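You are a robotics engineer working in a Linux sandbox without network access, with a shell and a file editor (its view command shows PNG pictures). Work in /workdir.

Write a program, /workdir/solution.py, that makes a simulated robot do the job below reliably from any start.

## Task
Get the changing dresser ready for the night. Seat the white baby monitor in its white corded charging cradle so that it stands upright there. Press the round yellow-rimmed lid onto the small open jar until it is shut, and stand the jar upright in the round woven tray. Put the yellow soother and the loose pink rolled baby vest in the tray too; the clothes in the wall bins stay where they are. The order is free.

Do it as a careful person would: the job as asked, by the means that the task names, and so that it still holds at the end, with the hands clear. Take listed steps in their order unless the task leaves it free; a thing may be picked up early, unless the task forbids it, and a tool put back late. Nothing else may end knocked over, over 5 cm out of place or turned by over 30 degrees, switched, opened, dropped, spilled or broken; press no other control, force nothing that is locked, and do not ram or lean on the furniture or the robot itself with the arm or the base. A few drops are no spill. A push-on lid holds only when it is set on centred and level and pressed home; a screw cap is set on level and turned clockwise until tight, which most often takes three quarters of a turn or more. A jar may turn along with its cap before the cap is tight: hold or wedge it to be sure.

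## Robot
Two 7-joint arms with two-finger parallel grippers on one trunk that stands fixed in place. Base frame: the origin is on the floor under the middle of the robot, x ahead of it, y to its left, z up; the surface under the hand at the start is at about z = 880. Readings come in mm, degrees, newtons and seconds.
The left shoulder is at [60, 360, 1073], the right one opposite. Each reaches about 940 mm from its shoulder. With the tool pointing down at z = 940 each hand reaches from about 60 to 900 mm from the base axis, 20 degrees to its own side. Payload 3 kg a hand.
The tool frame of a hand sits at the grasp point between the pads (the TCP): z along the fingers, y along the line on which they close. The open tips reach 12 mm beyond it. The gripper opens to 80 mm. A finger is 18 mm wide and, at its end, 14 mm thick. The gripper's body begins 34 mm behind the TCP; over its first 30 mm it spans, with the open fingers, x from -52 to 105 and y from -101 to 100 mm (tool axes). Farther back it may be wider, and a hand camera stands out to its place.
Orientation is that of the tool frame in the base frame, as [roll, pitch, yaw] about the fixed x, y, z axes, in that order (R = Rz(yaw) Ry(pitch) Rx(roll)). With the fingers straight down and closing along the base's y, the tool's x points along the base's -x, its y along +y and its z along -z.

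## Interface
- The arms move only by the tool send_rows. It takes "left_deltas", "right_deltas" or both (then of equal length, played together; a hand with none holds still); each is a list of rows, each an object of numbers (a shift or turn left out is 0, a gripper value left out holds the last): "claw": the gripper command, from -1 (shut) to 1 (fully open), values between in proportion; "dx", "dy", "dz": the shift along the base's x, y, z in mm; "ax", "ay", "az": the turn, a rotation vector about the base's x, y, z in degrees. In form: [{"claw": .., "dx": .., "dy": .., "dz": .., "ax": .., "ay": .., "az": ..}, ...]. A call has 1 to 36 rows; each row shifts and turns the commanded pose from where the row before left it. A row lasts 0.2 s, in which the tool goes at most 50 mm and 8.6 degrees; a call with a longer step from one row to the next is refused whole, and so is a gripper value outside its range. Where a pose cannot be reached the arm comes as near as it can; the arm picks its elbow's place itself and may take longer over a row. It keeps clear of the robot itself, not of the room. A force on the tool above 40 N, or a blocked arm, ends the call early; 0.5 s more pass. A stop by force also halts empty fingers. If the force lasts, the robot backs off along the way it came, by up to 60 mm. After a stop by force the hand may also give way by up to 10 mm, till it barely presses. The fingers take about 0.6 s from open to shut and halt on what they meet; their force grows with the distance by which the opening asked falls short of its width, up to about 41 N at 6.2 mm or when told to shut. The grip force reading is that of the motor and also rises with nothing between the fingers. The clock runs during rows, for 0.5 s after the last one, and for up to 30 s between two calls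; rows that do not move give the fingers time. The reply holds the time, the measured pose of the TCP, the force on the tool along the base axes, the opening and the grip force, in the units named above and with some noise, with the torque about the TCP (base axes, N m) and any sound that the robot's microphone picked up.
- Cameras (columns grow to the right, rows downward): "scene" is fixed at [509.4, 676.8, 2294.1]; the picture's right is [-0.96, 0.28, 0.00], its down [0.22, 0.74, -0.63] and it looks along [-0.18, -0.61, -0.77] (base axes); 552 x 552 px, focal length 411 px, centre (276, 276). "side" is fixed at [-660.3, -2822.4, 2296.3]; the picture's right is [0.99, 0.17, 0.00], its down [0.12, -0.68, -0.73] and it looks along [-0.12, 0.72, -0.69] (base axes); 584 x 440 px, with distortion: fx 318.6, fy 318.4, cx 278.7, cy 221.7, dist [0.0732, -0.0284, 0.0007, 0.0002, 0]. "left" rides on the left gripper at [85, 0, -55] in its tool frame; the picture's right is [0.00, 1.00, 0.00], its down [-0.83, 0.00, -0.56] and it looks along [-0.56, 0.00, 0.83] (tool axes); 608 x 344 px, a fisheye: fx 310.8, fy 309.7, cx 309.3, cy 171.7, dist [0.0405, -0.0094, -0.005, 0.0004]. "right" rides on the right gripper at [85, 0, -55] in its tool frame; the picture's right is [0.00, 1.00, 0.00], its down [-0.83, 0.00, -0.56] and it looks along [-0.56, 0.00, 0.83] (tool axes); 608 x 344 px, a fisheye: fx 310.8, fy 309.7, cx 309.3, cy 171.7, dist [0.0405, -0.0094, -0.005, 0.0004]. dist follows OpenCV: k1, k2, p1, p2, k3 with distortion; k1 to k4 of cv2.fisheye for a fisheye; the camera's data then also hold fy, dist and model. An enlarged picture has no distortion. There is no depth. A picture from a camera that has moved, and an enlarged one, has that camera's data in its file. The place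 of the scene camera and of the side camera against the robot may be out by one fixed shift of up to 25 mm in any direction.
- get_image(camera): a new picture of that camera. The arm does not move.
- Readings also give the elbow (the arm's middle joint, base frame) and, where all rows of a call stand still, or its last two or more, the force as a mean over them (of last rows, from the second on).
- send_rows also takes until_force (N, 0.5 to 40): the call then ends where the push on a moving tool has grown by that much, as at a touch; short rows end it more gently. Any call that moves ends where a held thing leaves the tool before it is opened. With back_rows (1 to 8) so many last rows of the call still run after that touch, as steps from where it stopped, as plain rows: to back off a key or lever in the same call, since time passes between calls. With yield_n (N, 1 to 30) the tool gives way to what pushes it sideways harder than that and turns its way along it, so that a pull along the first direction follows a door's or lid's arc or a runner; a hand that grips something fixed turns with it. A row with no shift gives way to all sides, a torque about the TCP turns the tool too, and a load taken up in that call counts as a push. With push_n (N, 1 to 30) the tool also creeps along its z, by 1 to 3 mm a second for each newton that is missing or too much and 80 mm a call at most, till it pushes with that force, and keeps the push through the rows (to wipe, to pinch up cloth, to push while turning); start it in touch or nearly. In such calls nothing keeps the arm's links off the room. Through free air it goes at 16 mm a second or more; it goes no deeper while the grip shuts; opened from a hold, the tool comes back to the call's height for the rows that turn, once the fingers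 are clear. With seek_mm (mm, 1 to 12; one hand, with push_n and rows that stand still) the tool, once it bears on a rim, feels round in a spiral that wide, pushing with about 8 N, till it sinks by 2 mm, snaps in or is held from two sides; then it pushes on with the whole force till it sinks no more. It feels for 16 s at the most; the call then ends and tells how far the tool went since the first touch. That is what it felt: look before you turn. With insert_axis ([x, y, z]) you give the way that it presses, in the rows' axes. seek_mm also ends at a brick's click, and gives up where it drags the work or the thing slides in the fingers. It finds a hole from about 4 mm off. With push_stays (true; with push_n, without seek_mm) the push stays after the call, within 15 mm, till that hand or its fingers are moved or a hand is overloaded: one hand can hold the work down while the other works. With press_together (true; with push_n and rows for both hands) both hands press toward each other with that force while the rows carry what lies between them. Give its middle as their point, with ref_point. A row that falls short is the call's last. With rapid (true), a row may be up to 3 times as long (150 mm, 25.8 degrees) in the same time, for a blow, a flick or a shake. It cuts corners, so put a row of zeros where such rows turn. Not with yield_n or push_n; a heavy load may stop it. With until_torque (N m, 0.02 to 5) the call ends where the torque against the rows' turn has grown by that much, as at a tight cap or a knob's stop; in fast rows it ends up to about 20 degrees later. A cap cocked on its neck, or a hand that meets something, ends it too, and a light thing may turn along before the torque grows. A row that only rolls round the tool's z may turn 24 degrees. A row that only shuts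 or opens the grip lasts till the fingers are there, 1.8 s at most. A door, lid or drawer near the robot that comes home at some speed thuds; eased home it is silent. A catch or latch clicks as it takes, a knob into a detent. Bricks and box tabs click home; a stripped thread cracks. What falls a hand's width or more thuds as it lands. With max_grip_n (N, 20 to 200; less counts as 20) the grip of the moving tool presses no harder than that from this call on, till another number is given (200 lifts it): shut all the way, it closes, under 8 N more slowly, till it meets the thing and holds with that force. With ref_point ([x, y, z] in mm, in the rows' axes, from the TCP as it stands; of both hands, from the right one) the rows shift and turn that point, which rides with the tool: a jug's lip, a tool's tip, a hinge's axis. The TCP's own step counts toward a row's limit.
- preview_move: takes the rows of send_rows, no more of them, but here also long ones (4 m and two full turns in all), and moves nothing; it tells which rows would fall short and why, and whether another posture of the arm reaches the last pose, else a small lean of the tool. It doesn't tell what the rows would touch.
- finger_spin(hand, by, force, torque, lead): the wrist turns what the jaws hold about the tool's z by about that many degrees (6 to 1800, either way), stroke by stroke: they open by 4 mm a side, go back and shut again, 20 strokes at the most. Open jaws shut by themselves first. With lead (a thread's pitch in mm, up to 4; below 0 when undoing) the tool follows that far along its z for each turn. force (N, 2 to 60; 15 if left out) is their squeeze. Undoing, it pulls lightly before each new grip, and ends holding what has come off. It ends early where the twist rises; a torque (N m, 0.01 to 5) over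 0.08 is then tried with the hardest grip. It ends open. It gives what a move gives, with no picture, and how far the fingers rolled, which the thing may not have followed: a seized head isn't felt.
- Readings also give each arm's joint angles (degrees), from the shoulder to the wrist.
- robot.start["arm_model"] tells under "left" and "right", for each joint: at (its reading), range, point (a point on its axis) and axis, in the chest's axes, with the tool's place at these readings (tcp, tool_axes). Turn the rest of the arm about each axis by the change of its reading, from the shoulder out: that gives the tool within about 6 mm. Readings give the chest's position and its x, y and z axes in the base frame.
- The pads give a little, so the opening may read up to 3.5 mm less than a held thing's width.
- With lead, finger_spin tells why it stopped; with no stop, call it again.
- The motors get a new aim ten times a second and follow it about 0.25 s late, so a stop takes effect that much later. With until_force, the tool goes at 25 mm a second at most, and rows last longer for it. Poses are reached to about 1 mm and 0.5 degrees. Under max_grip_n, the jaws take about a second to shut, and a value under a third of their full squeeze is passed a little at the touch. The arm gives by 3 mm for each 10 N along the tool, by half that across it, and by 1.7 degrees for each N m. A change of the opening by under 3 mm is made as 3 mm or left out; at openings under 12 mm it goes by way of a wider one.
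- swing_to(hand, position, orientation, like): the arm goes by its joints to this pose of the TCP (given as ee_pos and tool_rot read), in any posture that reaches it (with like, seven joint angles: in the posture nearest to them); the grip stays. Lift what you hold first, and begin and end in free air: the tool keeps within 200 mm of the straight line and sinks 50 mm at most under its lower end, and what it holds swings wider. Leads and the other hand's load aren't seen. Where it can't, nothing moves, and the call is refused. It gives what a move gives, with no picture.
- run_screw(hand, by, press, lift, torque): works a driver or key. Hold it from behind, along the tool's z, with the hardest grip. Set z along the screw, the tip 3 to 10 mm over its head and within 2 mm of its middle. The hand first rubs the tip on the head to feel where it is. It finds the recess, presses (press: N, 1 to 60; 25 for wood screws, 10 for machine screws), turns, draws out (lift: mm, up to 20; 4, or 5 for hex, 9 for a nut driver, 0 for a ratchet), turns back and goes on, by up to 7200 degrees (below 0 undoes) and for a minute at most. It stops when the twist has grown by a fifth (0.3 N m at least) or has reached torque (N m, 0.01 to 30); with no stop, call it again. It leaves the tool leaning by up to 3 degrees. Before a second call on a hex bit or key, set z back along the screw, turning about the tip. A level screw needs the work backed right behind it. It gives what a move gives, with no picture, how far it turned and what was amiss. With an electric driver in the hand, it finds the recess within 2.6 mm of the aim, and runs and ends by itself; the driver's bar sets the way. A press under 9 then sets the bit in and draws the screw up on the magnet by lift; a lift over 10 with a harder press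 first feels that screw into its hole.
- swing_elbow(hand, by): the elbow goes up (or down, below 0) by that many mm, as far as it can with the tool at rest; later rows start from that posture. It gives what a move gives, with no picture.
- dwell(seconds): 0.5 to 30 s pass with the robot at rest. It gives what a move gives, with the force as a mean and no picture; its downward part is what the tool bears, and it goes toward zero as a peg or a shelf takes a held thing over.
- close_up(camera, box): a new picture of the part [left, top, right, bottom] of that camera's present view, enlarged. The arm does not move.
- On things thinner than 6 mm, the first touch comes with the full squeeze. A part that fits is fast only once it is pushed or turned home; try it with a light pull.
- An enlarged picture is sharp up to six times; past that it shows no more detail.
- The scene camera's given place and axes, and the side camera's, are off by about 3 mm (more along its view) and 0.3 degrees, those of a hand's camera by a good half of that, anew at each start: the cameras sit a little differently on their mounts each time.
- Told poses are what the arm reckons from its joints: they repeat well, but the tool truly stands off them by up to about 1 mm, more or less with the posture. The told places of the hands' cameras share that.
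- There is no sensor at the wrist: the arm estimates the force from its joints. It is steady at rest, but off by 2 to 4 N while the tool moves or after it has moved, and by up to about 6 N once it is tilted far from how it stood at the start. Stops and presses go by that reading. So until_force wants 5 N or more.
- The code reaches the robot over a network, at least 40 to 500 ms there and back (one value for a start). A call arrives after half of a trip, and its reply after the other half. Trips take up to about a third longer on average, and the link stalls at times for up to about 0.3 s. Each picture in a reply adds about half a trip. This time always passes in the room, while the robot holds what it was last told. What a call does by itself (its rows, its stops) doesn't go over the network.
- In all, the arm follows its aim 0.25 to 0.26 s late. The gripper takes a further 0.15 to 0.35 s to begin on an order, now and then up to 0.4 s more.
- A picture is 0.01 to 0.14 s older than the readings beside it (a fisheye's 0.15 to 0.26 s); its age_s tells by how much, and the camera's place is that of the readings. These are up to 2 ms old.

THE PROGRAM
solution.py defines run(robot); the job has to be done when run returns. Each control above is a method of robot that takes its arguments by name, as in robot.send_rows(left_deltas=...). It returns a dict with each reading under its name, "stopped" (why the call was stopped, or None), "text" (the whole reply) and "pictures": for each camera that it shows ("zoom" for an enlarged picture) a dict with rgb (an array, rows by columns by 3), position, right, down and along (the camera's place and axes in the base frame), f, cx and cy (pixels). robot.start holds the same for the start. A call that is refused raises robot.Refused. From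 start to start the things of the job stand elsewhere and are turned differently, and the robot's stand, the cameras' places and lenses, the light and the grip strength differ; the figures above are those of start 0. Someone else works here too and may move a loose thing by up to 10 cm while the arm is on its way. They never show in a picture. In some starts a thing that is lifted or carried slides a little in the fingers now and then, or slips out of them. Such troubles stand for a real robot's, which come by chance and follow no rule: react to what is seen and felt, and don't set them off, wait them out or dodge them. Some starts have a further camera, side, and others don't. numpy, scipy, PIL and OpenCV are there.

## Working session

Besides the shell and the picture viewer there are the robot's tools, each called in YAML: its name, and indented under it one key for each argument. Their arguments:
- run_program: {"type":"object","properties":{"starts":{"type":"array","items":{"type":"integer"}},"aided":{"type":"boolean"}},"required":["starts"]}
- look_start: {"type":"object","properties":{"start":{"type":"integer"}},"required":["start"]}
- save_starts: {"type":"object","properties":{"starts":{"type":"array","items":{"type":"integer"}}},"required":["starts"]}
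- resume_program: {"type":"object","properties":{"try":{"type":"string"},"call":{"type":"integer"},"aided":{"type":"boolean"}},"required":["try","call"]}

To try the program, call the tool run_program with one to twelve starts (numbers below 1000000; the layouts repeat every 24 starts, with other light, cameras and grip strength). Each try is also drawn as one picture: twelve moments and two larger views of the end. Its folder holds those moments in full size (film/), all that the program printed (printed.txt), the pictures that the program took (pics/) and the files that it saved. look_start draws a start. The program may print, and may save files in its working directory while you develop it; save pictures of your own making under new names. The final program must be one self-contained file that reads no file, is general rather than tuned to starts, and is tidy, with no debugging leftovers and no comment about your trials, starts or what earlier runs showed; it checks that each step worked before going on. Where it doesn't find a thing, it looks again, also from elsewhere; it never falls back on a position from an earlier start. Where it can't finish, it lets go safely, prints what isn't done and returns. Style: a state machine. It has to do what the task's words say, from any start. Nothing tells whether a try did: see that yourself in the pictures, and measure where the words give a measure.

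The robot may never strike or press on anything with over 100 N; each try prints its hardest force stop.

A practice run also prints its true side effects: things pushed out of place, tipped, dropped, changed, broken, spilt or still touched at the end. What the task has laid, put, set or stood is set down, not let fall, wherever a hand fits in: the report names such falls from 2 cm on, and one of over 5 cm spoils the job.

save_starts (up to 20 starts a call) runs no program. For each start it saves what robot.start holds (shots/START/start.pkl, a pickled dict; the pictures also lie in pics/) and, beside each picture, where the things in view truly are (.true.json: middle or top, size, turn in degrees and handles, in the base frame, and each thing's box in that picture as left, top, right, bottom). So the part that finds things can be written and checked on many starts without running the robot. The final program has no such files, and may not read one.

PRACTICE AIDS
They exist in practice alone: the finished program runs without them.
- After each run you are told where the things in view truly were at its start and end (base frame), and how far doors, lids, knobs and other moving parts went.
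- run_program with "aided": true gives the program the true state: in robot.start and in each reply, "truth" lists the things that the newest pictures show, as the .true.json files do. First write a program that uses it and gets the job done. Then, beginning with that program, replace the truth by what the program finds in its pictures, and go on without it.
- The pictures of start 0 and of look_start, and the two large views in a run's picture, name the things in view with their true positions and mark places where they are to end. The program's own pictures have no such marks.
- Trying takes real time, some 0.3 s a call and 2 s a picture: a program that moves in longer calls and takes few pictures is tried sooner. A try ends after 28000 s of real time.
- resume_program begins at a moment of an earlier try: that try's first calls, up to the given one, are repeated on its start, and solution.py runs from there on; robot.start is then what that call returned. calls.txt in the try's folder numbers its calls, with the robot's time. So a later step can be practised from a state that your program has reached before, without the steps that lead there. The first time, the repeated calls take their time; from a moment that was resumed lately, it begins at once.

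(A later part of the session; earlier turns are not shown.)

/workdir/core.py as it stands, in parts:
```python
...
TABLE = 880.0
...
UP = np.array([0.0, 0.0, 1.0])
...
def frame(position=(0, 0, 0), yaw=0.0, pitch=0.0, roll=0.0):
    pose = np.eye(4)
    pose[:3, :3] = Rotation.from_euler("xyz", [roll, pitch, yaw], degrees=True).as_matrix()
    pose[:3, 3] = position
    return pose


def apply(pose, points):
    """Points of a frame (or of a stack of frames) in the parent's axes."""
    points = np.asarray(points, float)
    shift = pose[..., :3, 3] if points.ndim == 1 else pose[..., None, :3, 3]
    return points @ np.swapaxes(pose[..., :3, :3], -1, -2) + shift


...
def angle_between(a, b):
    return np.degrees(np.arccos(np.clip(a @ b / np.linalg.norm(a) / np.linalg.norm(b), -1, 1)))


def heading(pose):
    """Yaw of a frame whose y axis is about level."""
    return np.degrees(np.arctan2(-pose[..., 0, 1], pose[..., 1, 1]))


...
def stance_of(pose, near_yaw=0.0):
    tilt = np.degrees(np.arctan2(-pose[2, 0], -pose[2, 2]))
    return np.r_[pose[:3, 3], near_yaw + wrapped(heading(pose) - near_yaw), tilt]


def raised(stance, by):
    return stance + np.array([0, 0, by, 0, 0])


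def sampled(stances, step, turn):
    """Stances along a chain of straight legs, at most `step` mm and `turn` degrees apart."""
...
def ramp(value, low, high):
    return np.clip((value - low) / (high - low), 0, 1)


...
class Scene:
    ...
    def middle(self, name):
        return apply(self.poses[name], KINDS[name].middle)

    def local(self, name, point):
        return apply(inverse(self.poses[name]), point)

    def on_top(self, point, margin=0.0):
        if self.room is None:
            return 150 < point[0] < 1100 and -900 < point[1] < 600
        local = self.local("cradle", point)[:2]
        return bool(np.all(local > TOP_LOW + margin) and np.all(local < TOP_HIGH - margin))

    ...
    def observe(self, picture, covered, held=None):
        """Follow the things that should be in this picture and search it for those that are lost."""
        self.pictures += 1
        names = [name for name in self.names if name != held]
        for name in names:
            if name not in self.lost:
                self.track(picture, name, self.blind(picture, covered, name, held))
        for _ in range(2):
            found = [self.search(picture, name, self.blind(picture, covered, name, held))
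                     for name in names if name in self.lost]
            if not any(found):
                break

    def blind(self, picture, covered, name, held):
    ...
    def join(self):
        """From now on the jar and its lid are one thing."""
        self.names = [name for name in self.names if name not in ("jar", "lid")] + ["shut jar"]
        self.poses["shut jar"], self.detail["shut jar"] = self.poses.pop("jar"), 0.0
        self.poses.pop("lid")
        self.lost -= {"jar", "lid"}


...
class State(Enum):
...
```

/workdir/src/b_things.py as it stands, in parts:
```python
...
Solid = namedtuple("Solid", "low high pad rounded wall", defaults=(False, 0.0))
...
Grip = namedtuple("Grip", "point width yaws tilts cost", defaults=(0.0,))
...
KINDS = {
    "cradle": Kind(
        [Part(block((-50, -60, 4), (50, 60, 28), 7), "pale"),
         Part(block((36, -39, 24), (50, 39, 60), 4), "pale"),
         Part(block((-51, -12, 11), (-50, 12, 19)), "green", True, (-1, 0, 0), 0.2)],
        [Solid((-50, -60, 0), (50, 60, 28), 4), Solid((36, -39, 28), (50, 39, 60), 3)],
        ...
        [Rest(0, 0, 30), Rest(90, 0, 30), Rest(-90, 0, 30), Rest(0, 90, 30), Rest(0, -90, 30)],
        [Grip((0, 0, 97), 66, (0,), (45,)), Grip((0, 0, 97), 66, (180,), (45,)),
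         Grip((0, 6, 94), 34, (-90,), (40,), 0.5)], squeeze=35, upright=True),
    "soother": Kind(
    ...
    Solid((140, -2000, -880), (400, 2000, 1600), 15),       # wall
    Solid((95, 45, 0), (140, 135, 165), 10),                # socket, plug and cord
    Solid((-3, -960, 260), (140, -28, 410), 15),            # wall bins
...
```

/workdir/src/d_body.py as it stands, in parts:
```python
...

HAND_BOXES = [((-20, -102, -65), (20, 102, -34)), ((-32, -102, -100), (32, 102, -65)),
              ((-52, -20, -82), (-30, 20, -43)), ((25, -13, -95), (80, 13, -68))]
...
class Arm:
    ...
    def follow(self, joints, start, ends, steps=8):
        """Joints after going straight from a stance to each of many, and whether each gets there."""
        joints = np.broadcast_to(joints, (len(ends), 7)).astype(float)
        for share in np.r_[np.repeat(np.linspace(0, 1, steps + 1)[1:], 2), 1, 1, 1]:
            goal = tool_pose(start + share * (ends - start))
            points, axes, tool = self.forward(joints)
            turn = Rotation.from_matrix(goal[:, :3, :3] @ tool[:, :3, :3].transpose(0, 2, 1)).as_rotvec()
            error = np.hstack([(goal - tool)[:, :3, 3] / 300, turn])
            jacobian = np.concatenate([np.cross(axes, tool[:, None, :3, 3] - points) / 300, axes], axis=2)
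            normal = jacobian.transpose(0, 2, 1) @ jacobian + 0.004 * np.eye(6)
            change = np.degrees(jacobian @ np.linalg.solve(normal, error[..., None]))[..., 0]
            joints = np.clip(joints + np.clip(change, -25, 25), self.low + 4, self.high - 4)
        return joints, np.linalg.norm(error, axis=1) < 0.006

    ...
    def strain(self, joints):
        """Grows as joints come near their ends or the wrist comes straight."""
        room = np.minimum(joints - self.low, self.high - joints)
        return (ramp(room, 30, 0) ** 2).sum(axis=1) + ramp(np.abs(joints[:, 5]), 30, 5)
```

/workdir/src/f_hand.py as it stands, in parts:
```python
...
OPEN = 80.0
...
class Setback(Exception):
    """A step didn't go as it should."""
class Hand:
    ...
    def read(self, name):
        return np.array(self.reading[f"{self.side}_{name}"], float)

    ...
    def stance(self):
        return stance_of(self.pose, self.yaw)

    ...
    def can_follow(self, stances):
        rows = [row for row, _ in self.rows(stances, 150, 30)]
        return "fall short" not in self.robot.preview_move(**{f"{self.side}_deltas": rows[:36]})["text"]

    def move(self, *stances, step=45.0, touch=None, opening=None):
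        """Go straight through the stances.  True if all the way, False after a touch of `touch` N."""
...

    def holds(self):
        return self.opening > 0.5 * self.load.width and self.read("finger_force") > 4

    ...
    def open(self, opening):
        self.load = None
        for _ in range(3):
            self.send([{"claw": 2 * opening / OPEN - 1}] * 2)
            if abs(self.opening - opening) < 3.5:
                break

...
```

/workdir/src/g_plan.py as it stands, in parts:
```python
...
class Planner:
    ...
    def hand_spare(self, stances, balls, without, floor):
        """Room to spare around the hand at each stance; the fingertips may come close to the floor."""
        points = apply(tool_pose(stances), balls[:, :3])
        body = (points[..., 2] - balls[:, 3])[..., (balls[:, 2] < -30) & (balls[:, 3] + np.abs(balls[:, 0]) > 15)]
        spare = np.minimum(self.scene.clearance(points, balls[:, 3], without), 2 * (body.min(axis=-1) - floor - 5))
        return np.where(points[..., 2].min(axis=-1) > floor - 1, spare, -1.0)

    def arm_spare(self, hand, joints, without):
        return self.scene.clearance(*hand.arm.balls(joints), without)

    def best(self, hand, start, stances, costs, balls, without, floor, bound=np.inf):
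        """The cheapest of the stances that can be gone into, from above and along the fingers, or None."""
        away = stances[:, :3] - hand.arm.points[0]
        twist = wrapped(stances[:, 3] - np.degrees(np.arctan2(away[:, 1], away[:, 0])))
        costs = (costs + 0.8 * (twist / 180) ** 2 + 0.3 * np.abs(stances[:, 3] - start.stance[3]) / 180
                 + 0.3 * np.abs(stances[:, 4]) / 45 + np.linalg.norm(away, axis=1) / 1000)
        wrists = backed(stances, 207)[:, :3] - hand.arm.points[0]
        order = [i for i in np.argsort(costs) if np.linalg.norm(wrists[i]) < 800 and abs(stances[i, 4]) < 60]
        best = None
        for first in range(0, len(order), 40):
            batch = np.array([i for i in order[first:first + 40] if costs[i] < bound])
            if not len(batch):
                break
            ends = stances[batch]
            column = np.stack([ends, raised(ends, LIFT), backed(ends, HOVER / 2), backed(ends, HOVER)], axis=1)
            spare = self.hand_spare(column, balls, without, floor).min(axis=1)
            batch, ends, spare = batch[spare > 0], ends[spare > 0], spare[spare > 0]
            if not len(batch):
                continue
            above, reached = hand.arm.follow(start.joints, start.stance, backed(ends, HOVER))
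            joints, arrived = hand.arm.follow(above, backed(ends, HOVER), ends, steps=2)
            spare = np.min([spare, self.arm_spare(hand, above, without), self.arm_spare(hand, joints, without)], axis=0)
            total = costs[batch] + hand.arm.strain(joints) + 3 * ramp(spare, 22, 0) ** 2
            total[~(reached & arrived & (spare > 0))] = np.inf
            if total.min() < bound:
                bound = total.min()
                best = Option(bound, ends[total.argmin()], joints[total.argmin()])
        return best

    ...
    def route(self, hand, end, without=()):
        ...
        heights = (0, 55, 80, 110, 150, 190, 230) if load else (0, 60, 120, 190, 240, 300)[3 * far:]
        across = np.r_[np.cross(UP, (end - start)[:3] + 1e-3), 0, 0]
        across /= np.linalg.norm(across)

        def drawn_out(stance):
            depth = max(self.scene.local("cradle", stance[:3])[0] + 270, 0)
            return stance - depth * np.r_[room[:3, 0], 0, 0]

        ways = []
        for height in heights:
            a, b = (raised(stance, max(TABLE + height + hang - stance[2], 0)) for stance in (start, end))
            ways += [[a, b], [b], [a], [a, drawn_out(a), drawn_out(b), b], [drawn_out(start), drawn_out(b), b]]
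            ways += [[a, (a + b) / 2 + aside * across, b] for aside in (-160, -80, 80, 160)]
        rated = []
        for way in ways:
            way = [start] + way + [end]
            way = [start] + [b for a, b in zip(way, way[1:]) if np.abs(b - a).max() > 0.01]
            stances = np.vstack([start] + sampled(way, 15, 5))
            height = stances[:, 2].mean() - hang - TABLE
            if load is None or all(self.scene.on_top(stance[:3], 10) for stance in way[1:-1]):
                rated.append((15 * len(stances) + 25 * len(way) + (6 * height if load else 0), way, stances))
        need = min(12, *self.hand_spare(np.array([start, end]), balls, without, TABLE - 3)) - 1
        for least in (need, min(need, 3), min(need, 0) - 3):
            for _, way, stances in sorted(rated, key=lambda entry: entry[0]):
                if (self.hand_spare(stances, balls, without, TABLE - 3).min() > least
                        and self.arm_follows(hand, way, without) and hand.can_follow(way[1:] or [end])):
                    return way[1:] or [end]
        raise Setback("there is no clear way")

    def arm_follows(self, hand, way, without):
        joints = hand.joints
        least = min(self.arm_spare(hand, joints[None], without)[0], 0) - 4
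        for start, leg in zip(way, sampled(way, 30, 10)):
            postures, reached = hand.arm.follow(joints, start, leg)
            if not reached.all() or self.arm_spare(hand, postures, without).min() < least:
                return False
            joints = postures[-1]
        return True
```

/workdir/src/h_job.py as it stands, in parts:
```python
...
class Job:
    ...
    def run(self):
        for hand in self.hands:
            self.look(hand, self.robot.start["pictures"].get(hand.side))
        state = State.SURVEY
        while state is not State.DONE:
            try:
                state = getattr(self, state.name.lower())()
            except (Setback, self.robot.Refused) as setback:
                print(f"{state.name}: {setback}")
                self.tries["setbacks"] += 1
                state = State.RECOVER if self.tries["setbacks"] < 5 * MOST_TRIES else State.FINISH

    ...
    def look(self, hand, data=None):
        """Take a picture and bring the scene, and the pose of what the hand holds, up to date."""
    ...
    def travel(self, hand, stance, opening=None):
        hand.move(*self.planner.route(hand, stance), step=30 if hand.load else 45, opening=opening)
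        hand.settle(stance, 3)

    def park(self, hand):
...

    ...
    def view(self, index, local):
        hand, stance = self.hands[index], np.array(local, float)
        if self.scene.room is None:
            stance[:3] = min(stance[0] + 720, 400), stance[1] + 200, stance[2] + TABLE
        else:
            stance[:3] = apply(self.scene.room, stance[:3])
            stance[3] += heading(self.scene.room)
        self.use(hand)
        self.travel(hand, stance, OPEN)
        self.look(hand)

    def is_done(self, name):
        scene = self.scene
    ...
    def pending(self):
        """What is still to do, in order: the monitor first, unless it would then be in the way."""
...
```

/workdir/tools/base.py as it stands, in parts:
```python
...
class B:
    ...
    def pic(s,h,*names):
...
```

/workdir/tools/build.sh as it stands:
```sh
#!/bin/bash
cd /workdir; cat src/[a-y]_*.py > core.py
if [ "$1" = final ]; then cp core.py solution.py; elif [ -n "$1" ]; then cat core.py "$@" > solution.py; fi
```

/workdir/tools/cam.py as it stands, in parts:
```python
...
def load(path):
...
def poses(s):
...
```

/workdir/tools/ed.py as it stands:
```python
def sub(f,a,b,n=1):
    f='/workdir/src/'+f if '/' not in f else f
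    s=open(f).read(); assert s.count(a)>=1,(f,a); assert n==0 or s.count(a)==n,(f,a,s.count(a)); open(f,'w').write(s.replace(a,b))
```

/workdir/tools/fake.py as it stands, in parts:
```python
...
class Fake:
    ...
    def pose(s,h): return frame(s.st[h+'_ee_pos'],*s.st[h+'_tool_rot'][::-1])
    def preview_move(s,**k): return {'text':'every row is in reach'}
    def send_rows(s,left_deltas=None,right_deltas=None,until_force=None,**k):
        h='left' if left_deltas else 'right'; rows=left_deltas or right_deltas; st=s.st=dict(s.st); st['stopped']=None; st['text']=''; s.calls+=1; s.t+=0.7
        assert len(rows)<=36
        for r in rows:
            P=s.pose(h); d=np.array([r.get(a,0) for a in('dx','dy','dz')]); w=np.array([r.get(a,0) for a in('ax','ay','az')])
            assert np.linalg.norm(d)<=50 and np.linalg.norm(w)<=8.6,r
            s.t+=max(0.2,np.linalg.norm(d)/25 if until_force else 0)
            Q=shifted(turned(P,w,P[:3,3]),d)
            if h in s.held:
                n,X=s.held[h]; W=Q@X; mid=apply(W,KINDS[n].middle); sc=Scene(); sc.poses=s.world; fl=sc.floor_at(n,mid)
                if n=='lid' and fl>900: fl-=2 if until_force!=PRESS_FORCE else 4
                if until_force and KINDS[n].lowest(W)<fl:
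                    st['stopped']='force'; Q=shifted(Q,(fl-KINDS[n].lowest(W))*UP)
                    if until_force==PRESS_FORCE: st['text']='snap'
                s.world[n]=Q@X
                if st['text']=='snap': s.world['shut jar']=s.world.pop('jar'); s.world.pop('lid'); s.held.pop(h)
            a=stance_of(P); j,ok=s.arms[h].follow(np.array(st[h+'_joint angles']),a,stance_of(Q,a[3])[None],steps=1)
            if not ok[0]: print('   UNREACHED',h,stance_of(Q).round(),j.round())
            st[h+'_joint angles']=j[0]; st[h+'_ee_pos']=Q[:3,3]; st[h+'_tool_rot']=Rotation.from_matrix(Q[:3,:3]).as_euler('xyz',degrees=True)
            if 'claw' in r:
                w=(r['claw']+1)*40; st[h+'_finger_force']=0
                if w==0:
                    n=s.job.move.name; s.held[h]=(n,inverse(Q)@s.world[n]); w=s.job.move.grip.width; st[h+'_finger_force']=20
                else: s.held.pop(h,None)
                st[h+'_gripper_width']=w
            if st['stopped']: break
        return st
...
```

```bash
kill -- -$(cat /tmp/bash_jobs.1000/4c6ad0fa7d60/pid); rm -f /tmp/f1.txt /tmp/f2.txt; cd /workdir; python3 - <<'E'
import sys; sys.path.insert(0,'tools')
from ed import sub
sub('d_body.py','''            normal = jacobian.transpose(0, 2, 1) @ jacobian + 0.004 * np.eye(6)
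            change = np.degrees(jacobian @ np.linalg.solve(normal, error[..., None]))[..., 0]
            joints = np.clip(joints + np.clip(change, -25, 25), self.low + 4, self.high - 4)
''','''            for _ in range(2):
                normal = jacobian.transpose(0, 2, 1) @ jacobian + 0.004 * np.eye(6)
                change = np.clip(np.degrees(jacobian @ np.linalg.solve(normal, error[..., None]))[..., 0], -25, 25)
                jacobian[(joints + change < self.low + 3) | (joints + change > self.high - 3)] = 0
            joints = np.clip(joints + change, self.low + 3, self.high - 3)
''')
sub('d_body.py','''        """Grows as joints come near their ends or the wrist comes straight."""
        room = np.minimum(joints - self.low, self.high - joints)
        return (ramp(room, 30, 0) ** 2).sum(axis=1) + ramp(np.abs(joints[:, 5]), 30, 5)''','''        """Grows as joints come near their ends, the wrist comes straight or the upper arm twists."""
        room = np.minimum(joints - self.low, self.high - joints)
        return ((ramp(room, 30, 0) ** 2).sum(axis=1) + 0.5 * ramp(np.abs(joints[:, 5]), 30, 5)
                + ramp(np.abs(joints[:, 2]), 35, MOST_TWIST))''')
sub('d_body.py','''HAND_BOXES = [''','''MOST_TWIST = 75.0       # of the upper arm; past it the shoulder tends to wind up
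HAND_BOXES = [''')
sub('f_hand.py','''    def holds(self):''','''    def ease(self):
        """Bring the elbow back up, in free air, so that the shoulder doesn't wind up from move to move."""
        try:
            if abs(self.joints[2]) > 90:
                self.reading = self.robot.swing_to(hand=self.side, position=self.read("ee_pos").tolist(),
                                                   orientation=self.read("tool_rot").tolist(),
                                                   like=self.arm.rest.tolist())
            if 20 < abs(self.joints[2]) <= 90:
                self.reading = self.robot.swing_elbow(hand=self.side, by=200)
        except self.robot.Refused:
            pass

    def holds(self):''')
s=open('src/g_plan.py').read()
a=s.index('        ways = []\n'); 
s=s[:a]+'''        ways = []
        for height in heights:
            a, b = (raised(stance, max(TABLE + height + hang - stance[2], 0)) for stance in (start, end))
            ways += [[a, b], [b], [a], [a, drawn_out(a), drawn_out(b), b], [drawn_out(start), drawn_out(b), b],
                     [a, np.r_[a[:3], b[3:]], b], [a, np.r_[b[:3], a[3:]], b]]
            ways += [[a, (a + b) / 2 + aside * across, b] for aside in (-160, -80, 80, 160)]
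        rated = {}
        for way in ways:
            way = [start] + [b for a, b in zip([start] + way, way) if np.abs(b - a).max() > 1 < np.abs(b - end).max()]
            stances = np.vstack([start] + sampled(way + [end], 15, 5))
            height = stances[:, 2].mean() - hang - TABLE
            if load is None or all(self.scene.on_top(stance[:3], 10) for stance in way[1:]):
                cost = 15 * len(stances) + 25 * len(way) + (6 * height if load else 0)
                rated[np.round(way).tobytes()] = cost, way + [end], stances
        need = min(12, *self.hand_spare(np.array([start, end]), balls, without, TABLE - 3)) - 1
        usable = []
        for cost, way, stances in sorted(rated.values(), key=lambda entry: entry[0]):
            if usable and cost > min(entry[0] for entry in usable):
                break
            lack = need - self.hand_spare(stances, balls, without, TABLE - 3).min()
            if lack < max(need, 0) + 3:
                usable.append((cost + 150 * max(lack, 0) + self.arm_penalty(hand, way, without), way[1:]))
        for cost, way in sorted(usable, key=lambda entry: entry[0])[:5]:
            if np.isfinite(cost) and hand.can_follow(way):
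                return way
        raise Setback("there is no clear way")

    def arm_penalty(self, hand, way, without):
        """Infinite if the arm would touch something on this way, high if it would come off badly."""
        joints, penalty = hand.joints, 0.0
        least = min(self.arm_spare(hand, joints[None], without)[0], 0) - 4
        for start, leg in zip(way, sampled(way, 30, 10)):
            postures, reached = hand.arm.follow(joints, start, leg)
            if self.arm_spare(hand, postures, without).min() < least:
                return np.inf
            joints, penalty = postures[-1], penalty + 2000 * (not reached.all())
        return penalty + 600 * (abs(joints[2]) > max(MOST_TWIST, abs(hand.joints[2]) + 20))
'''
open('src/g_plan.py','w').write(s)
sub('h_job.py','''        self.travel(hand, stance, OPEN)
        self.look(hand)''','''        self.travel(hand, stance, OPEN)
        self.look(hand)
        if local[0] < -350:
            hand.ease()''')
sub('h_job.py','''        for hand in self.hands:
            self.park(hand)
        for name in self.pending():''','''        for hand in self.hands:
            try:
                self.park(hand)
            except (Setback, self.robot.Refused) as setback:
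                print(f"FINISH: {setback}")
        for name in self.pending():''')
sub('/workdir/tools/fake.py','''    def preview_move(s,**k): return {'text':'every row is in reach'}''','''    def preview_move(s,**k): return {'text':'every row is in reach'}
    def swing_elbow(s,hand,by):
        print('     ease',hand,np.round(s.st[hand+'_joint angles']))
        s.st=dict(s.st); a=stance_of(frame(s.start[hand+'_ee_pos'],*s.start[hand+'_tool_rot'][::-1])); s.t+=2
        s.st[hand+'_joint angles']=s.arms[hand].follow(s.arms[hand].rest,a,stance_of(s.pose(hand))[None])[0][0]; return s.st
    def swing_to(s,hand,**k): print('     SWING'); return s.swing_elbow(hand,0)''')
E
tools/build.sh; cd tools; export OMP_NUM_THREADS=1 OPENBLAS_NUM_THREADS=1; (timeout 500 python3 fake.py $(seq 0 11) > /tmp/f1.txt 2>&1 & timeout 500 python3 fake.py $(seq 12 23) > /tmp/f2.txt 2>&1; wait); cat /tmp/f1.txt /tmp/f2.txt | grep -v "^  \(lid\|vest\|soother\|shut jar\) .* [0-4]\.[0-9] w[^S]*$" | cut -c1-130 | head -150
```

```text
start 0
     ease right [-40. -33.  45. 116.  23.  97.   3.]
  monitor  left   cost 4.3 w66 [680  60 977 -25  45] -> [ 478  -37  977 -183   45] STAGE 1.0s [  0 -64 -14 142 -13 101  -9]
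     ease left [-56. -38.  57. 110.  30. 100.  -8.]
  monitor  left   cost 7.8 w66 [478 -37 977  -3  45] -> [ 848  197 1005   -3   45]  0.1s [ 13 -16   7 112   4  91  16]
   UNREACHED left [ 610.  211. 1054.   -3.   45.] [[-51.  -7.  58. 140. -59.  -2.  66.]]
  sim 185s calls 85 pics 52 cpu 15
start 1
     SWING
     ease right [ 152.   56. -147.  131.   27.  107.   -3.]
     ease right [-28. -56.  33. 131.  27. 107.  -3.]
  monitor  left   cost 5.0 w66 [627 -64 977   7  45] -> [ 485  -32  977 -120   45] STAGE 0.7s [ 13 -68 -20 141 -19 105   0]
     SWING
     ease left [-103.   50.  150.  132.  -16.   98.   56.]
  monitor  right  cost 5.7 w66 [485 -32 977  60  45] -> [ 693  221 1005    0   45]  0.1s [  4 -65 -16 142 -15 102  -7]
     SWING
     ease right [ 160.   52. -151.  132.   23.  103.    2.]
  sim 203s calls 86 pics 52 cpu 22
start 2
  monitor  right  cost 6.2 w66 [454 183 977 -47  45] -> [ 709   93 1005   -6   45]  0.1s [-19 -56  18 138  15 104  -1]
     ease right [-28. -59.  22. 138.  18. 106.  -7.]
  sim 157s calls 73 pics 44 cpu 16
start 3
  monitor  left   cost 6.3 w66 [483 251 977 -58  45] -> [ 685  181 1005   -2   45]  0.1s [ 20 -40  10 132  10  95  26]
     SWING
     ease left [ 155.   55. -144.  129.   29.  106.   -0.]
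     ease right [-22. -57.  27. 135.  23. 107.  -1.]
  sim 151s calls 70 pics 43 cpu 14
start 4
  monitor  right  cost 5.4 w66 [459 -15 977  42  45] -> [ 688  142 1005   -5   45]  0.1s [  3 -65 -16 142 -15 102  -7]
CARRY: the monitor can't be brought to its place
   UNREACHED right [ 450.  -26. 1048.    8.   39.] [[ 118.   17.  -69.  117.  157.  -30. -118.]]
   UNREACHED right [ 428.  -54. 1069.    7.   33.] [[ 142.   15.  -95.  124.  161.  -30. -123.]]
   UNREACHED right [ 406.  -83. 1091.    5.   27.] [[ 161.   12. -115.  128.  161.  -30. -123.]]
   UNREACHED right [ 385. -111. 1112.    3.   21.] [[ 161.   13. -116.  130.  161.  -30. -122.]]
   UNREACHED right [ 363. -140. 1134.    2.   16.] [[ 161.   13. -117.  132.  161.  -30. -122.]]
   UNREACHED right [ 341. -168. 1155.    0.   10.] [[ 161.   14. -119.  135.  161.  -30. -122.]]
   UNREACHED right [ 320. -197. 1177.   -2.    4.] [[ 161.   14. -121.  138.  161.  -30. -122.]]
   UNREACHED right [ 298. -225. 1199.   -3.   -2.] [[ 161.   15. -125.  141.  161.  -30. -125.]]
   UNREACHED right [ 276. -254. 1220.   -5.   -8.] [[ 161.   16. -130.  145.  161.  -30. -129.]]
   UNREACHED right [ 276. -254. 1220.   -5.   -8.] [[ 161.   17. -130.  146.  161.  -30. -129.]]
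   UNREACHED right [ 276. -254. 1220.   -5.   -8.] [[ 161.   14. -134.  144.  161.  -30. -133.]]
     SWING
     ease right [ 161.   14. -134.  144.  161.  -30. -133.]
  monitor  right  cost 6.2 w66 [520  11 977  10  45] -> [ 688  142 1005   -5   45]  0.1s [ 15 -53   5 139   7 101  23]
  sim 178s calls 82 pics 50 cpu 17
start 5
     ease right [ 51. -42. -20. 131.  -8.  95.  42.]
     ease right [-32. -50.  33. 129.  25. 103.  -1.]
     ease right [-10. -42.  21. 131.  16.  98.  11.]
  monitor  right  cost 6.5 w66 [ 352 -145  977  -22   45] -> [ 763  162 1005   -5   45]  0.1s [  9 -39   9 131   8  95  21]
     SWING
     ease right [-92.  58. 141. 129. -26. 104.  65.]
  sim 170s calls 72 pics 45 cpu 16
start 6
  monitor  left   cost 4.3 w66 [600  31 977  -9  45] -> [ 696  108 1005   -4   45]  0.1s [ 26 -32  12 126  10  92  31]
     ease left [  5. -36.  27. 125.  18.  95.  22.]
     ease left [-10. -42.  36. 125.  25.  99.  14.]
  sim 150s calls 70 pics 42 cpu 11
start 7
     ease left [100. -47. -37. 128. -19.  96.  70.]
     ease right [-25. -60.  21. 138.  17. 107.  -9.]
  monitor  left   cost 4.9 w34 [507 -72 974  49  40] -> [460  -9 974 -62  40] STAGE 0.9s [ 15 -68 -21 141 -20 105   2]
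     ease left [ -0. -42.  30. 127.  22.  98.  22.]
  monitor  right  cost 6.3 w66 [462 -14 977  -2  45] -> [ 673  124 1005   -2   45]  0.1s [  6 -66 -17 141 -16 103  -4]
  sim 209s calls 88 pics 52 cpu 18
start 8
  monitor  right  cost 5.1 w66 [564 180 977  54  45] -> [ 663  277 1005    5   45]  0.1s [  5 -65 -16 142 -15 102  -6]
     SWING
     ease right [ 160.   49. -148.  129.   24.  102.   -0.]
  sim 150s calls 71 pics 44 cpu 16
start 9
  monitor  left   cost 6.3 w66 [610 113 977  41  45] -> [ 709  296 1005    6   45]  0.1s [ 10 -41   9 132   9  96  23]
     ease right [ -3. -32.  24. 124.  14.  94.  11.]
     ease right [ -3. -32.  23. 124.  14.  94.  11.]
     ease right [-33. -44.  42. 122.  27. 101.  -5.]
  sim 150s calls 70 pics 43 cpu 14
start 10
     ease right [-34. -56.  33. 131.  25. 106. -16.]
     ease right [ -9. -46.  20. 133.  14.  99.  -0.]
     ease right [-23. -51.  28. 132.  20. 103.  -9.]
  monitor  right  cost 6.6 w66 [ 394 -161  977  -92   45] -> [ 654  230 1005    6   45]  0.1s [ 11 -43   8 133   7  97  10]
     SWING
     ease right [-90.  62. 143. 131. -26. 108.  58.]
  sim 161s calls 71 pics 44 cpu 16
start 11
  vest     right  cost 7.8 w48 [333 -72 904  -5  30] -> [ 693 -256  910   55   30]  1.1s [ -9 -63 -10 142  -9 100 -15]
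  jar      right  cost 3.0 w62 [644  39 910 211 -15] -> [363 -99 910  71 -15] STAGE 0.8s [-12 -43  18 132  12  98  -1]
  monitor  right  cost 4.4 w34 [514  21 974  61  40] -> [465 -36 974 227  40] STAGE 0.8s [ -4 -42  13 132   9  97   3]
  monitor  right  cost 5.9 w66 [461 -40 977 -43  45] -> [ 708  170 1005    2   45]  0.1s [-10 -43  17 132  11  98   0]
     ease right [-16. -44.  20. 132.  14.  99.  -3.]
  sim 220s calls 98 pics 59 cpu 16
start 12
     ease right [-44. -56.  36. 130.  27. 106. -18.]
  monitor  left   cost 6.4 w66 [566  27 977  15  45] -> [ 723  171 1005    1   45]  0.1s [ 10 -67 -19 141 -18 104  -2]
     ease left [ -9. -38.  31. 125.  21.  96.  17.]
  sim 156s calls 72 pics 44 cpu 15
start 13
  monitor  right  cost 5.2 w66 [487  46 977  44  45] -> [ 678  171 1005   -1   45]  0.1s [  4 -65 -16 142 -15 102  -6]
     SWING
     ease right [ 161.   57. -156.  136.   20.  106.   -2.]
  sim 158s calls 72 pics 43 cpu 15
start 14
  monitor  right  cost 6.9 w66 [502 213 977 119  45] -> [ 662  248 1005    6   45]  0.1s [  2 -65 -15 142 -14 102  -8]
     SWING
     ease right [ 155.   50. -148.  130.   23.  103.   -8.]
     ease right [-18. -47.  27. 131.  19. 100.  -4.]
  sim 161s calls 71 pics 44 cpu 10
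start 15
     ease right [-10. -53.  21. 136.  17. 103.   1.]
     ease right [-14. -54.  22. 136.  18. 104.  -1.]
  monitor  right  cost 5.2 w66 [346 290 977 154  45] -> [ 647  208 1005    3   45]  0.1s [  9 -49   9 137   9 100  13]
     SWING
     ease right [ 160.   56. -155.  135.   20.  105.   -5.]
  sim 169s calls 73 pics 44 cpu 13
start 16
     ease right [-19. -33.  29. 122.  15.  95.  -0.]
  jar      left   cost 1.7 w62 [703  75 910 -25  15] -> [ 475 -152  910  -25   15] STAGE 1.0s [  9 -67 -18 141 -17 103  -3]
     ease right [ 62. -34. -31. 123. -13.  94.  31.]
  monitor  right  cost 2.9 w66 [485  50 977 124  45] -> [459  12 977 171  45] STAGE 0.6s [  9 -28   9 123   5  93  11]
  monitor  left   cost 4.9 w66 [459  12 977  -9  45] -> [ 744  241 1005    6   45]  0.1s [ 39 -78 -27 139 -29 115  21]
  sim 218s calls 99 pics 59 cpu 19
start 17
  jar      left   cost 1.9 w62 [862 315 910 -62  15] -> [513  31 910 -82  15] STAGE 0.5s [ -2 -64 -14 142 -12 101 -11]
     ease right [-21. -21.  34. 113.  14.  92.  16.]
  monitor  right  cost 3.5 w66 [689  19 977  48  45] -> [518  86 977 175  45] STAGE 0.4s [ 12 -17   7 113   5  91  24]
   UNREACHED right [ 563.   70. 1034.  168.   43.] [[  22.   69.   39.   21.   -0.  123. -121.]]
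   UNREACHED right [ 560.   60. 1041.  161.   41.] [[  21.   68.   38.   21.    1.  121. -116.]]
   UNREACHED right [ 556.   49. 1049.  154.   39.] [[  21.   67.   36.   21.    3.  120. -111.]]
   UNREACHED right [ 552.   39. 1056.  147.   37.] [[  21.   65.   30.   21.    8.  119. -107.]]
   UNREACHED right [ 549.   28. 1064.  140.   35.] [[  24.   62.   12.   21.   22.  118. -104.]]
   UNREACHED right [ 545.   17. 1071.  133.   33.] [[  33.   62.  -30.   21.   57.  121. -103.]]
   UNREACHED right [ 541.    7. 1079.  126.   31.] [[ 38.  65. -63.  21.  85. 125. -99.]]
   UNREACHED right [ 538.   -4. 1086.  119.   29.] [[ 39.  65. -70.  21.  89. 126. -93.]]
   UNREACHED right [ 534.  -15. 1093.  112.   27.] [[ 39.  64. -73.  21.  90. 126. -87.]]
   UNREACHED right [ 530.  -25. 1101.  105.   25.] [[ 40.  63. -76.  21.  90. 126. -81.]]
   UNREACHED right [ 526.  -36. 1108.   98.   23.] [[ 40.  62. -80.  21.  90. 127. -75.]]
   UNREACHED right [ 523.  -47. 1116.   91.   21.] [[ 41.  61. -83.  21.  90. 127. -68.]]
   UNREACHED right [ 519.  -57. 1123.   85.   19.] [[ 42.  61. -87.  21.  90. 128. -62.]]
   UNREACHED right [ 515.  -68. 1131.   78.   16.] [[ 42.  60. -91.  21.  90. 130. -56.]]
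   UNREACHED right [ 512.  -79. 1138.   71.   14.] [[ 43.  60. -94.  21.  90. 131. -50.]]
   UNREACHED right [ 508.  -89. 1146.   64.   12.] [[ 43.  59. -98.  21.  90. 133. -44.]]
   UNREACHED right [ 504. -100. 1153.   57.   10.] [[  43.   59. -101.   21.   90.  135.  -38.]]
   UNREACHED right [ 501. -111. 1160.   50.    8.] [[  43.   59. -103.   21.   90.  137.  -32.]]
   UNREACHED right [ 497. -121. 1168.   43.    6.] [[  43.   58. -106.   21.   90.  139.  -27.]]
   UNREACHED right [ 493. -132. 1175.   36.    4.] [[  43.   58. -108.   21.   90.  142.  -21.]]
   UNREACHED right [ 489. -143. 1183.   29.    2.] [[  42.   57. -109.   21.   90.  144.  -16.]]
   UNREACHED right [ 486. -153. 1190.   22.    0.] [[  42.   57. -111.   21.   90.  146.  -10.]]
   UNREACHED right [ 482. -164. 1198.   15.   -2.] [[  41.   56. -111.   21.   90.  148.   -5.]]
   UNREACHED right [ 478. -175. 1205.    8.   -4.] [[  40.   55. -112.   21.   90.  150.    1.]]
```

```bash
cd /workdir; python3 - <<'E'
import sys; sys.path.insert(0,'tools')
from ed import sub
sub('b_things.py','''[Grip((0, 0, 97), 66, (0,), (45,)), Grip((0, 0, 97), 66, (180,), (45,)),
         Grip((0, 6, 94), 34, (-90,), (40,), 0.5)], squeeze=35, upright=True),''','''[Grip((0, 8, 96), 34, (-90,), (30, 22, 40)), Grip((0, 8, 96), 34, (90,), (-30, -22, -40), 0.8),
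         Grip((0, 0, 97), 66, (0,), (45,), 2.0), Grip((0, 0, 97), 66, (180,), (45,), 2.0)],
        squeeze=35, upright=True),''')
sub('b_things.py','''    Solid((95, 45, 0), (140, 135, 165), 10),                # socket, plug and cord''','''    Solid((125, 45, 70), (140, 135, 168), 8),               # socket
    Solid((95, 62, 0), (140, 118, 148), 8),                 # plug and cord''')
sub('d_body.py','ramp(room, 30, 0) ** 2','ramp(room, 22, 0) ** 2')
sub('d_body.py','0.5 * ramp(np.abs(joints[:, 5]), 30, 5)','2 * ramp(joints[:, 5], 22, -5)')
sub('g_plan.py','np.linalg.norm(away, axis=1) / 1000)','np.linalg.norm(away, axis=1) / 1000\n                 + ramp(hand.outward * stances[:, 1], 0, -300))')
sub('/workdir/tools/fake.py','''if not ok[0]: print('   UNREACHED',h,stance_of(Q).round(),j.round())''','''if not ok[0] and getattr(s,'un',0)!=s.calls: s.un=s.calls; print('   UNREACHED',h,stance_of(Q).round(),j.round())''')
sub('/workdir/tools/fake.py','''print('     ease',hand,np.round(s.st[hand+'_joint angles']))''','pass')
E
cat > tools/dev.py <<'E'


# ---- development logging
import pickle, time, traceback
np.set_printoptions(suppress=True, linewidth=200)
LOG = []
TRUTH = {}
NAMES = {"monitor": "baby monitor", "cradle": "monitor cradle", "jar": "clay mask jar", "shut jar": "clay mask jar", "lid": "lid",
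         "soother": "soother", "vest": "rolled baby vest", "tray": "seagrass tray"}
def _f(a, d=1): return "[" + " ".join(f"{x:.{d}f}" for x in np.ravel(a)) + "]"
class Tap:
    def __init__(s, r):
        s._r = r; s.start = r.start; s.Refused = r.Refused; s.n = 0; s.truth = r.start.get("truth", []); s.pic = None
    def __getattr__(s, k):
        f = getattr(s._r, k)
        def call(**kw):
            s.n += 1
            try: r = f(**kw)
            except s.Refused as e:
                print(f"  #{s.n} {k} REFUSED {e}"); raise
            if k == "get_image": s.truth = r.get("truth", []); s.pic = r["pictures"]
            elif k == "preview_move":
                if "fall short" in r["text"]: print(f"  #{s.n} preview:", r["text"][:300])
            elif "t" in r:
                h = kw.get("hand") or ("left" if "left_deltas" in kw else "right")
                st = stance_of(frame(r[h + "_ee_pos"], *r[h + "_tool_rot"][::-1]))
                heard = [l for l in r["text"].splitlines() if "heard" in l]
                print(f"  #{s.n} t{r['t']:.0f} {k[:9]} {h[0]} n{len(kw.get(h + '_deltas', []))} uf{kw.get('until_force', '-')} {_f(st)} w{r[h + '_gripper_width']} g{r[h + '_finger_force']} F{_f(r[h + '_force'], 0)} J{_f(r[h + '_joint angles'], 0)}",
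                      (r["stopped"] or "")[:140].replace("the force on the tool changed by as much as was asked", "TOUCH").split(";")[0], *heard)
            return r
        return call
_fit = fit
FITS = []
def fit(picture, kind, pose, blind, *a, **k):
    s = _fit(picture, kind, pose, blind, *a, **k); FITS.append((kind, s)); return s
class Dev(Job):
    def look(self, hand, data=None):
        before = copy.deepcopy(self.scene); load = hand.load; wood = hand.wood; FITS.clear()
        super().look(hand, data)
        sc = self.scene; out = ""
        T = {t["name"]: t for t in self.robot.truth if t.get("centre", [0, 0, 2000])[2] < 1130}
        for n in sc.names:
            fs = [s for k, s in FITS if k is KINDS[n]]
            held = hand.load is not None and hand.load.name == n
            if not fs and not (n in sc.lost): continue
            out += f" | {'*' * held}{n[:6]}"
            if fs: s = max(fs, key=lambda s: s.score); out += f" s{s.score:.2f}v{s.seen:.1f}"
            if n in sc.lost and not held: out += " LOST"; continue
            if n not in before.poses or np.linalg.norm(sc.middle(n) - before.middle(n)) > 8 and not held: out += f" @{_f(sc.middle(n), 0)}y{heading(sc.poses[n]):.0f}"
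            if sc.poses[n][2, 2] < 0.995: out += f" tilt{angle_between(sc.poses[n][:3, 2], UP):.0f}"
            if NAMES[n] in T:
                t = T[NAMES[n]]; c = apply(sc.poses[n], (KINDS[n].points.min(0) + KINDS[n].points.max(0)) / 2)
                out += f" e{_f((c - t['centre'])[:3 if held else 2])}" + (f"T{t['tilt']}" if t.get("tilt", 0) else "")
            if held: out += f" in{_f(hand.load.pose[:3, 3])}"
        print(f"  #{self.robot.n} look {hand.side[0]}{out}")
        LOG.append(dict(n=self.robot.n, side=hand.side, scene=before, after=copy.deepcopy(sc), load=load, load_after=hand.load, wood=wood, reading={k: v for k, v in hand.reading.items() if k.startswith(hand.side)},
                        error=hand.camera_error, truth=self.robot.truth, data={k: v for k, v in (data or self.robot.pic[hand.side]).items() if k != "rgb"}))
def _wrap(name):
    def state(self):
        print(name.upper()); t = time.process_time(); r = getattr(Job, name)(self); m = self.move
        if name == "choose" and r is State.APPROACH:
            print(f"  MOVE {m.name} {m.hand.side} cost {m.cost:.1f} w{m.grip.width} {_f(m.pick, 0)} -> {_f(m.place, 0)} {'STAGE' * int(m.goal.spots[0][2] == TABLE)} cpu{time.process_time() - t:.1f}")
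        return r
    setattr(Dev, name, state)
for _s in State:
    if _s is not State.DONE: _wrap(_s.name.lower())
def _plain(x):
    if isinstance(x, Scene): return dict(x.__dict__)
    if isinstance(x, tuple): return tuple(x)
    return x
def run(robot):
    job = Dev(Tap(robot))
    try: job.run()
    except Exception: print(traceback.format_exc())
    print("camera errors", [None if h.camera_error is None else _f(h.camera_error) for h in job.hands], "tries", dict(job.tries))
    pickle.dump([{k: _plain(v) for k, v in e.items()} for e in LOG], open("log.pkl", "wb"))
E
tools/build.sh; cd tools; export OMP_NUM_THREADS=1 OPENBLAS_NUM_THREADS=1; (timeout 500 python3 fake.py $(seq 0 11) > /tmp/f1.txt 2>&1 & timeout 500 python3 fake.py $(seq 12 23) > /tmp/f2.txt 2>&1; wait); cat /tmp/f1.txt /tmp/f2.txt | grep -v "^  \(lid\|vest\|soother\|shut jar\) .* [0-4]\.[0-9] w[^S]*$" | grep -v "^  sim" | cut -c1-90 | head -100
```

```text
start 0
  monitor  left   cost 2.6 w34 [677  53 976  65  22] -> [485  81 976 -93  22] STAGE 1.1s [
  monitor  left   cost 11.7 w66 [484  73 977  -3  45] -> [ 848  197 1005   -3   45]  0.2s 
start 1
  monitor  left   cost 7.0 w66 [627 -64 977   7  45] -> [ 435  -32  977 -135   45] STAGE 0
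     SWING
  monitor  left   cost 4.8 w34 [429 -26 976 -45  30] -> [ 693  229 1004  -90   30]  0.2s [
start 2
  monitor  left   cost 5.7 w34 [ 460  188  976 -137   30] -> [ 710  101 1004  -96   30]  0
start 3
  monitor  left   cost 4.9 w34 [ 490  255  976 -148   30] -> [ 685  189 1004  -92   30]  0
start 4
  monitor  left   cost 4.7 w34 [454  -9 976 -48  30] -> [ 689  150 1004  -95   30]  0.2s [
start 5
  monitor  left   cost 4.3 w34 [ 355 -138  976 -112   30] -> [ 764  170 1004  -95   30]  0
start 6
  monitor  left   cost 6.0 w66 [600  31 977  -9  45] -> [ 696  108 1005   -4   45]  0.1s [
start 7
  monitor  left   cost 4.8 w34 [506 -73 976  49  30] -> [ 673  132 1004  -92   30]  0.2s [
  vest     right  cost 5.2 w48 [ 264 -284  904  175   30] -> [ 629 -345  910   55   30]  0
start 8
  monitor  left   cost 4.3 w34 [558 185 976 -36  30] -> [ 662  284 1004  -85   30]  0.2s [
start 9
  monitor  left   cost 3.7 w34 [605 119 976 -49  30] -> [ 708  304 1004  -84   30]  0.2s [
start 10
  monitor  left   cost 5.9 w34 [ 402 -161  976 -182   30] -> [ 653  238 1004  -84   30]  0
     SWING
start 11
  vest     right  cost 7.4 w48 [333 -72 904  -5  30] -> [ 693 -256  910   55   30]  1.0s [
  jar      right  cost 3.1 w62 [644  39 910 211 -15] -> [363 -99 910  71 -15] STAGE 1.0s [
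  monitor  left   cost 4.7 w34 [513  19 976  61  30] -> [ 708  178 1004  -88   30]  0.2s [
start 12
  monitor  left   cost 4.3 w34 [564  35 976 -75  30] -> [ 723  179 1004  -89   30]  0.2s [
start 13
  monitor  left   cost 4.6 w34 [481  52 976 -46  30] -> [ 678  179 1004  -91   30]  0.2s [
start 14
  monitor  left   cost 4.0 w34 [495 209 976  29  30] -> [ 661  256 1004  -84   30]  0.2s [
start 15
  vest     left   cost 5.9 w48 [ 328 -318  904  -83    0] -> [ 522 -277  910  -63    0]  0
  monitor  left   cost 4.9 w34 [342 283 976  64  30] -> [ 647  216 1004  -87   30]  0.2s [
start 16
  monitor  left   cost 5.9 w34 [ 492   54  976 -146   30] -> [ 743  249 1004  -84   30]  0
     SWING
  jar      left   cost 1.7 w62 [703  75 910 -25  15] -> [409   7 910  -5  15] STAGE 0.8s [
start 17
  jar      left   cost 1.8 w62 [862 315 910 -62  15] -> [513  31 910 -62  15] STAGE 0.6s [
  monitor  right  cost 4.3 w34 [695  14 976 -42 -22] -> [503 -70 976  85 -22] STAGE 0.6s [
  monitor  left   cost 7.1 w66 [502 -78 977  -5  45] -> [ 886  196 1005   -5   45]  0.2s [
start 18
  monitor  left   cost 6.2 w34 [450 201 976 -33  30] -> [ 690  285 1004  -84   30]  0.2s [
start 19
  monitor  left   cost 4.8 w34 [354  75 976  -3  30] -> [ 745  212 1004  -91   30]  0.2s [
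start 20
  monitor  left   cost 3.9 w34 [ 547  231  976 -118   30] -> [ 670  224 1004  -88   30]  0
     SWING
start 21
  monitor  left   cost 5.3 w34 [ 472  233  976 -149   30] -> [ 665  218 1004  -87   30]  0
start 22
  monitor  left   cost 4.8 w34 [462 207 976 -80  30] -> [ 679  313 1004  -84   30]  0.2s [
   UNREACHED left [ 597.  340. 1065.  -84.   30.] [[  85.    3.  -93.  122.   37.   65. -1
     SWING
start 23
  monitor  left   cost 5.2 w34 [349 104 976 -38  30] -> [ 662  294 1004  -83   30]  0.2s [
  shut jar left   cost 5.9 w62 [489 384 910  85   0] -> [ 634  -86  916 -215    0]  1.4s [
CARRY: the shut jar can't be brought to its place
  shut jar left   cost 6.6 w62 [440   2 906 -28  35] -> [ 749 -178  912  -28   35]  4.7s [
```

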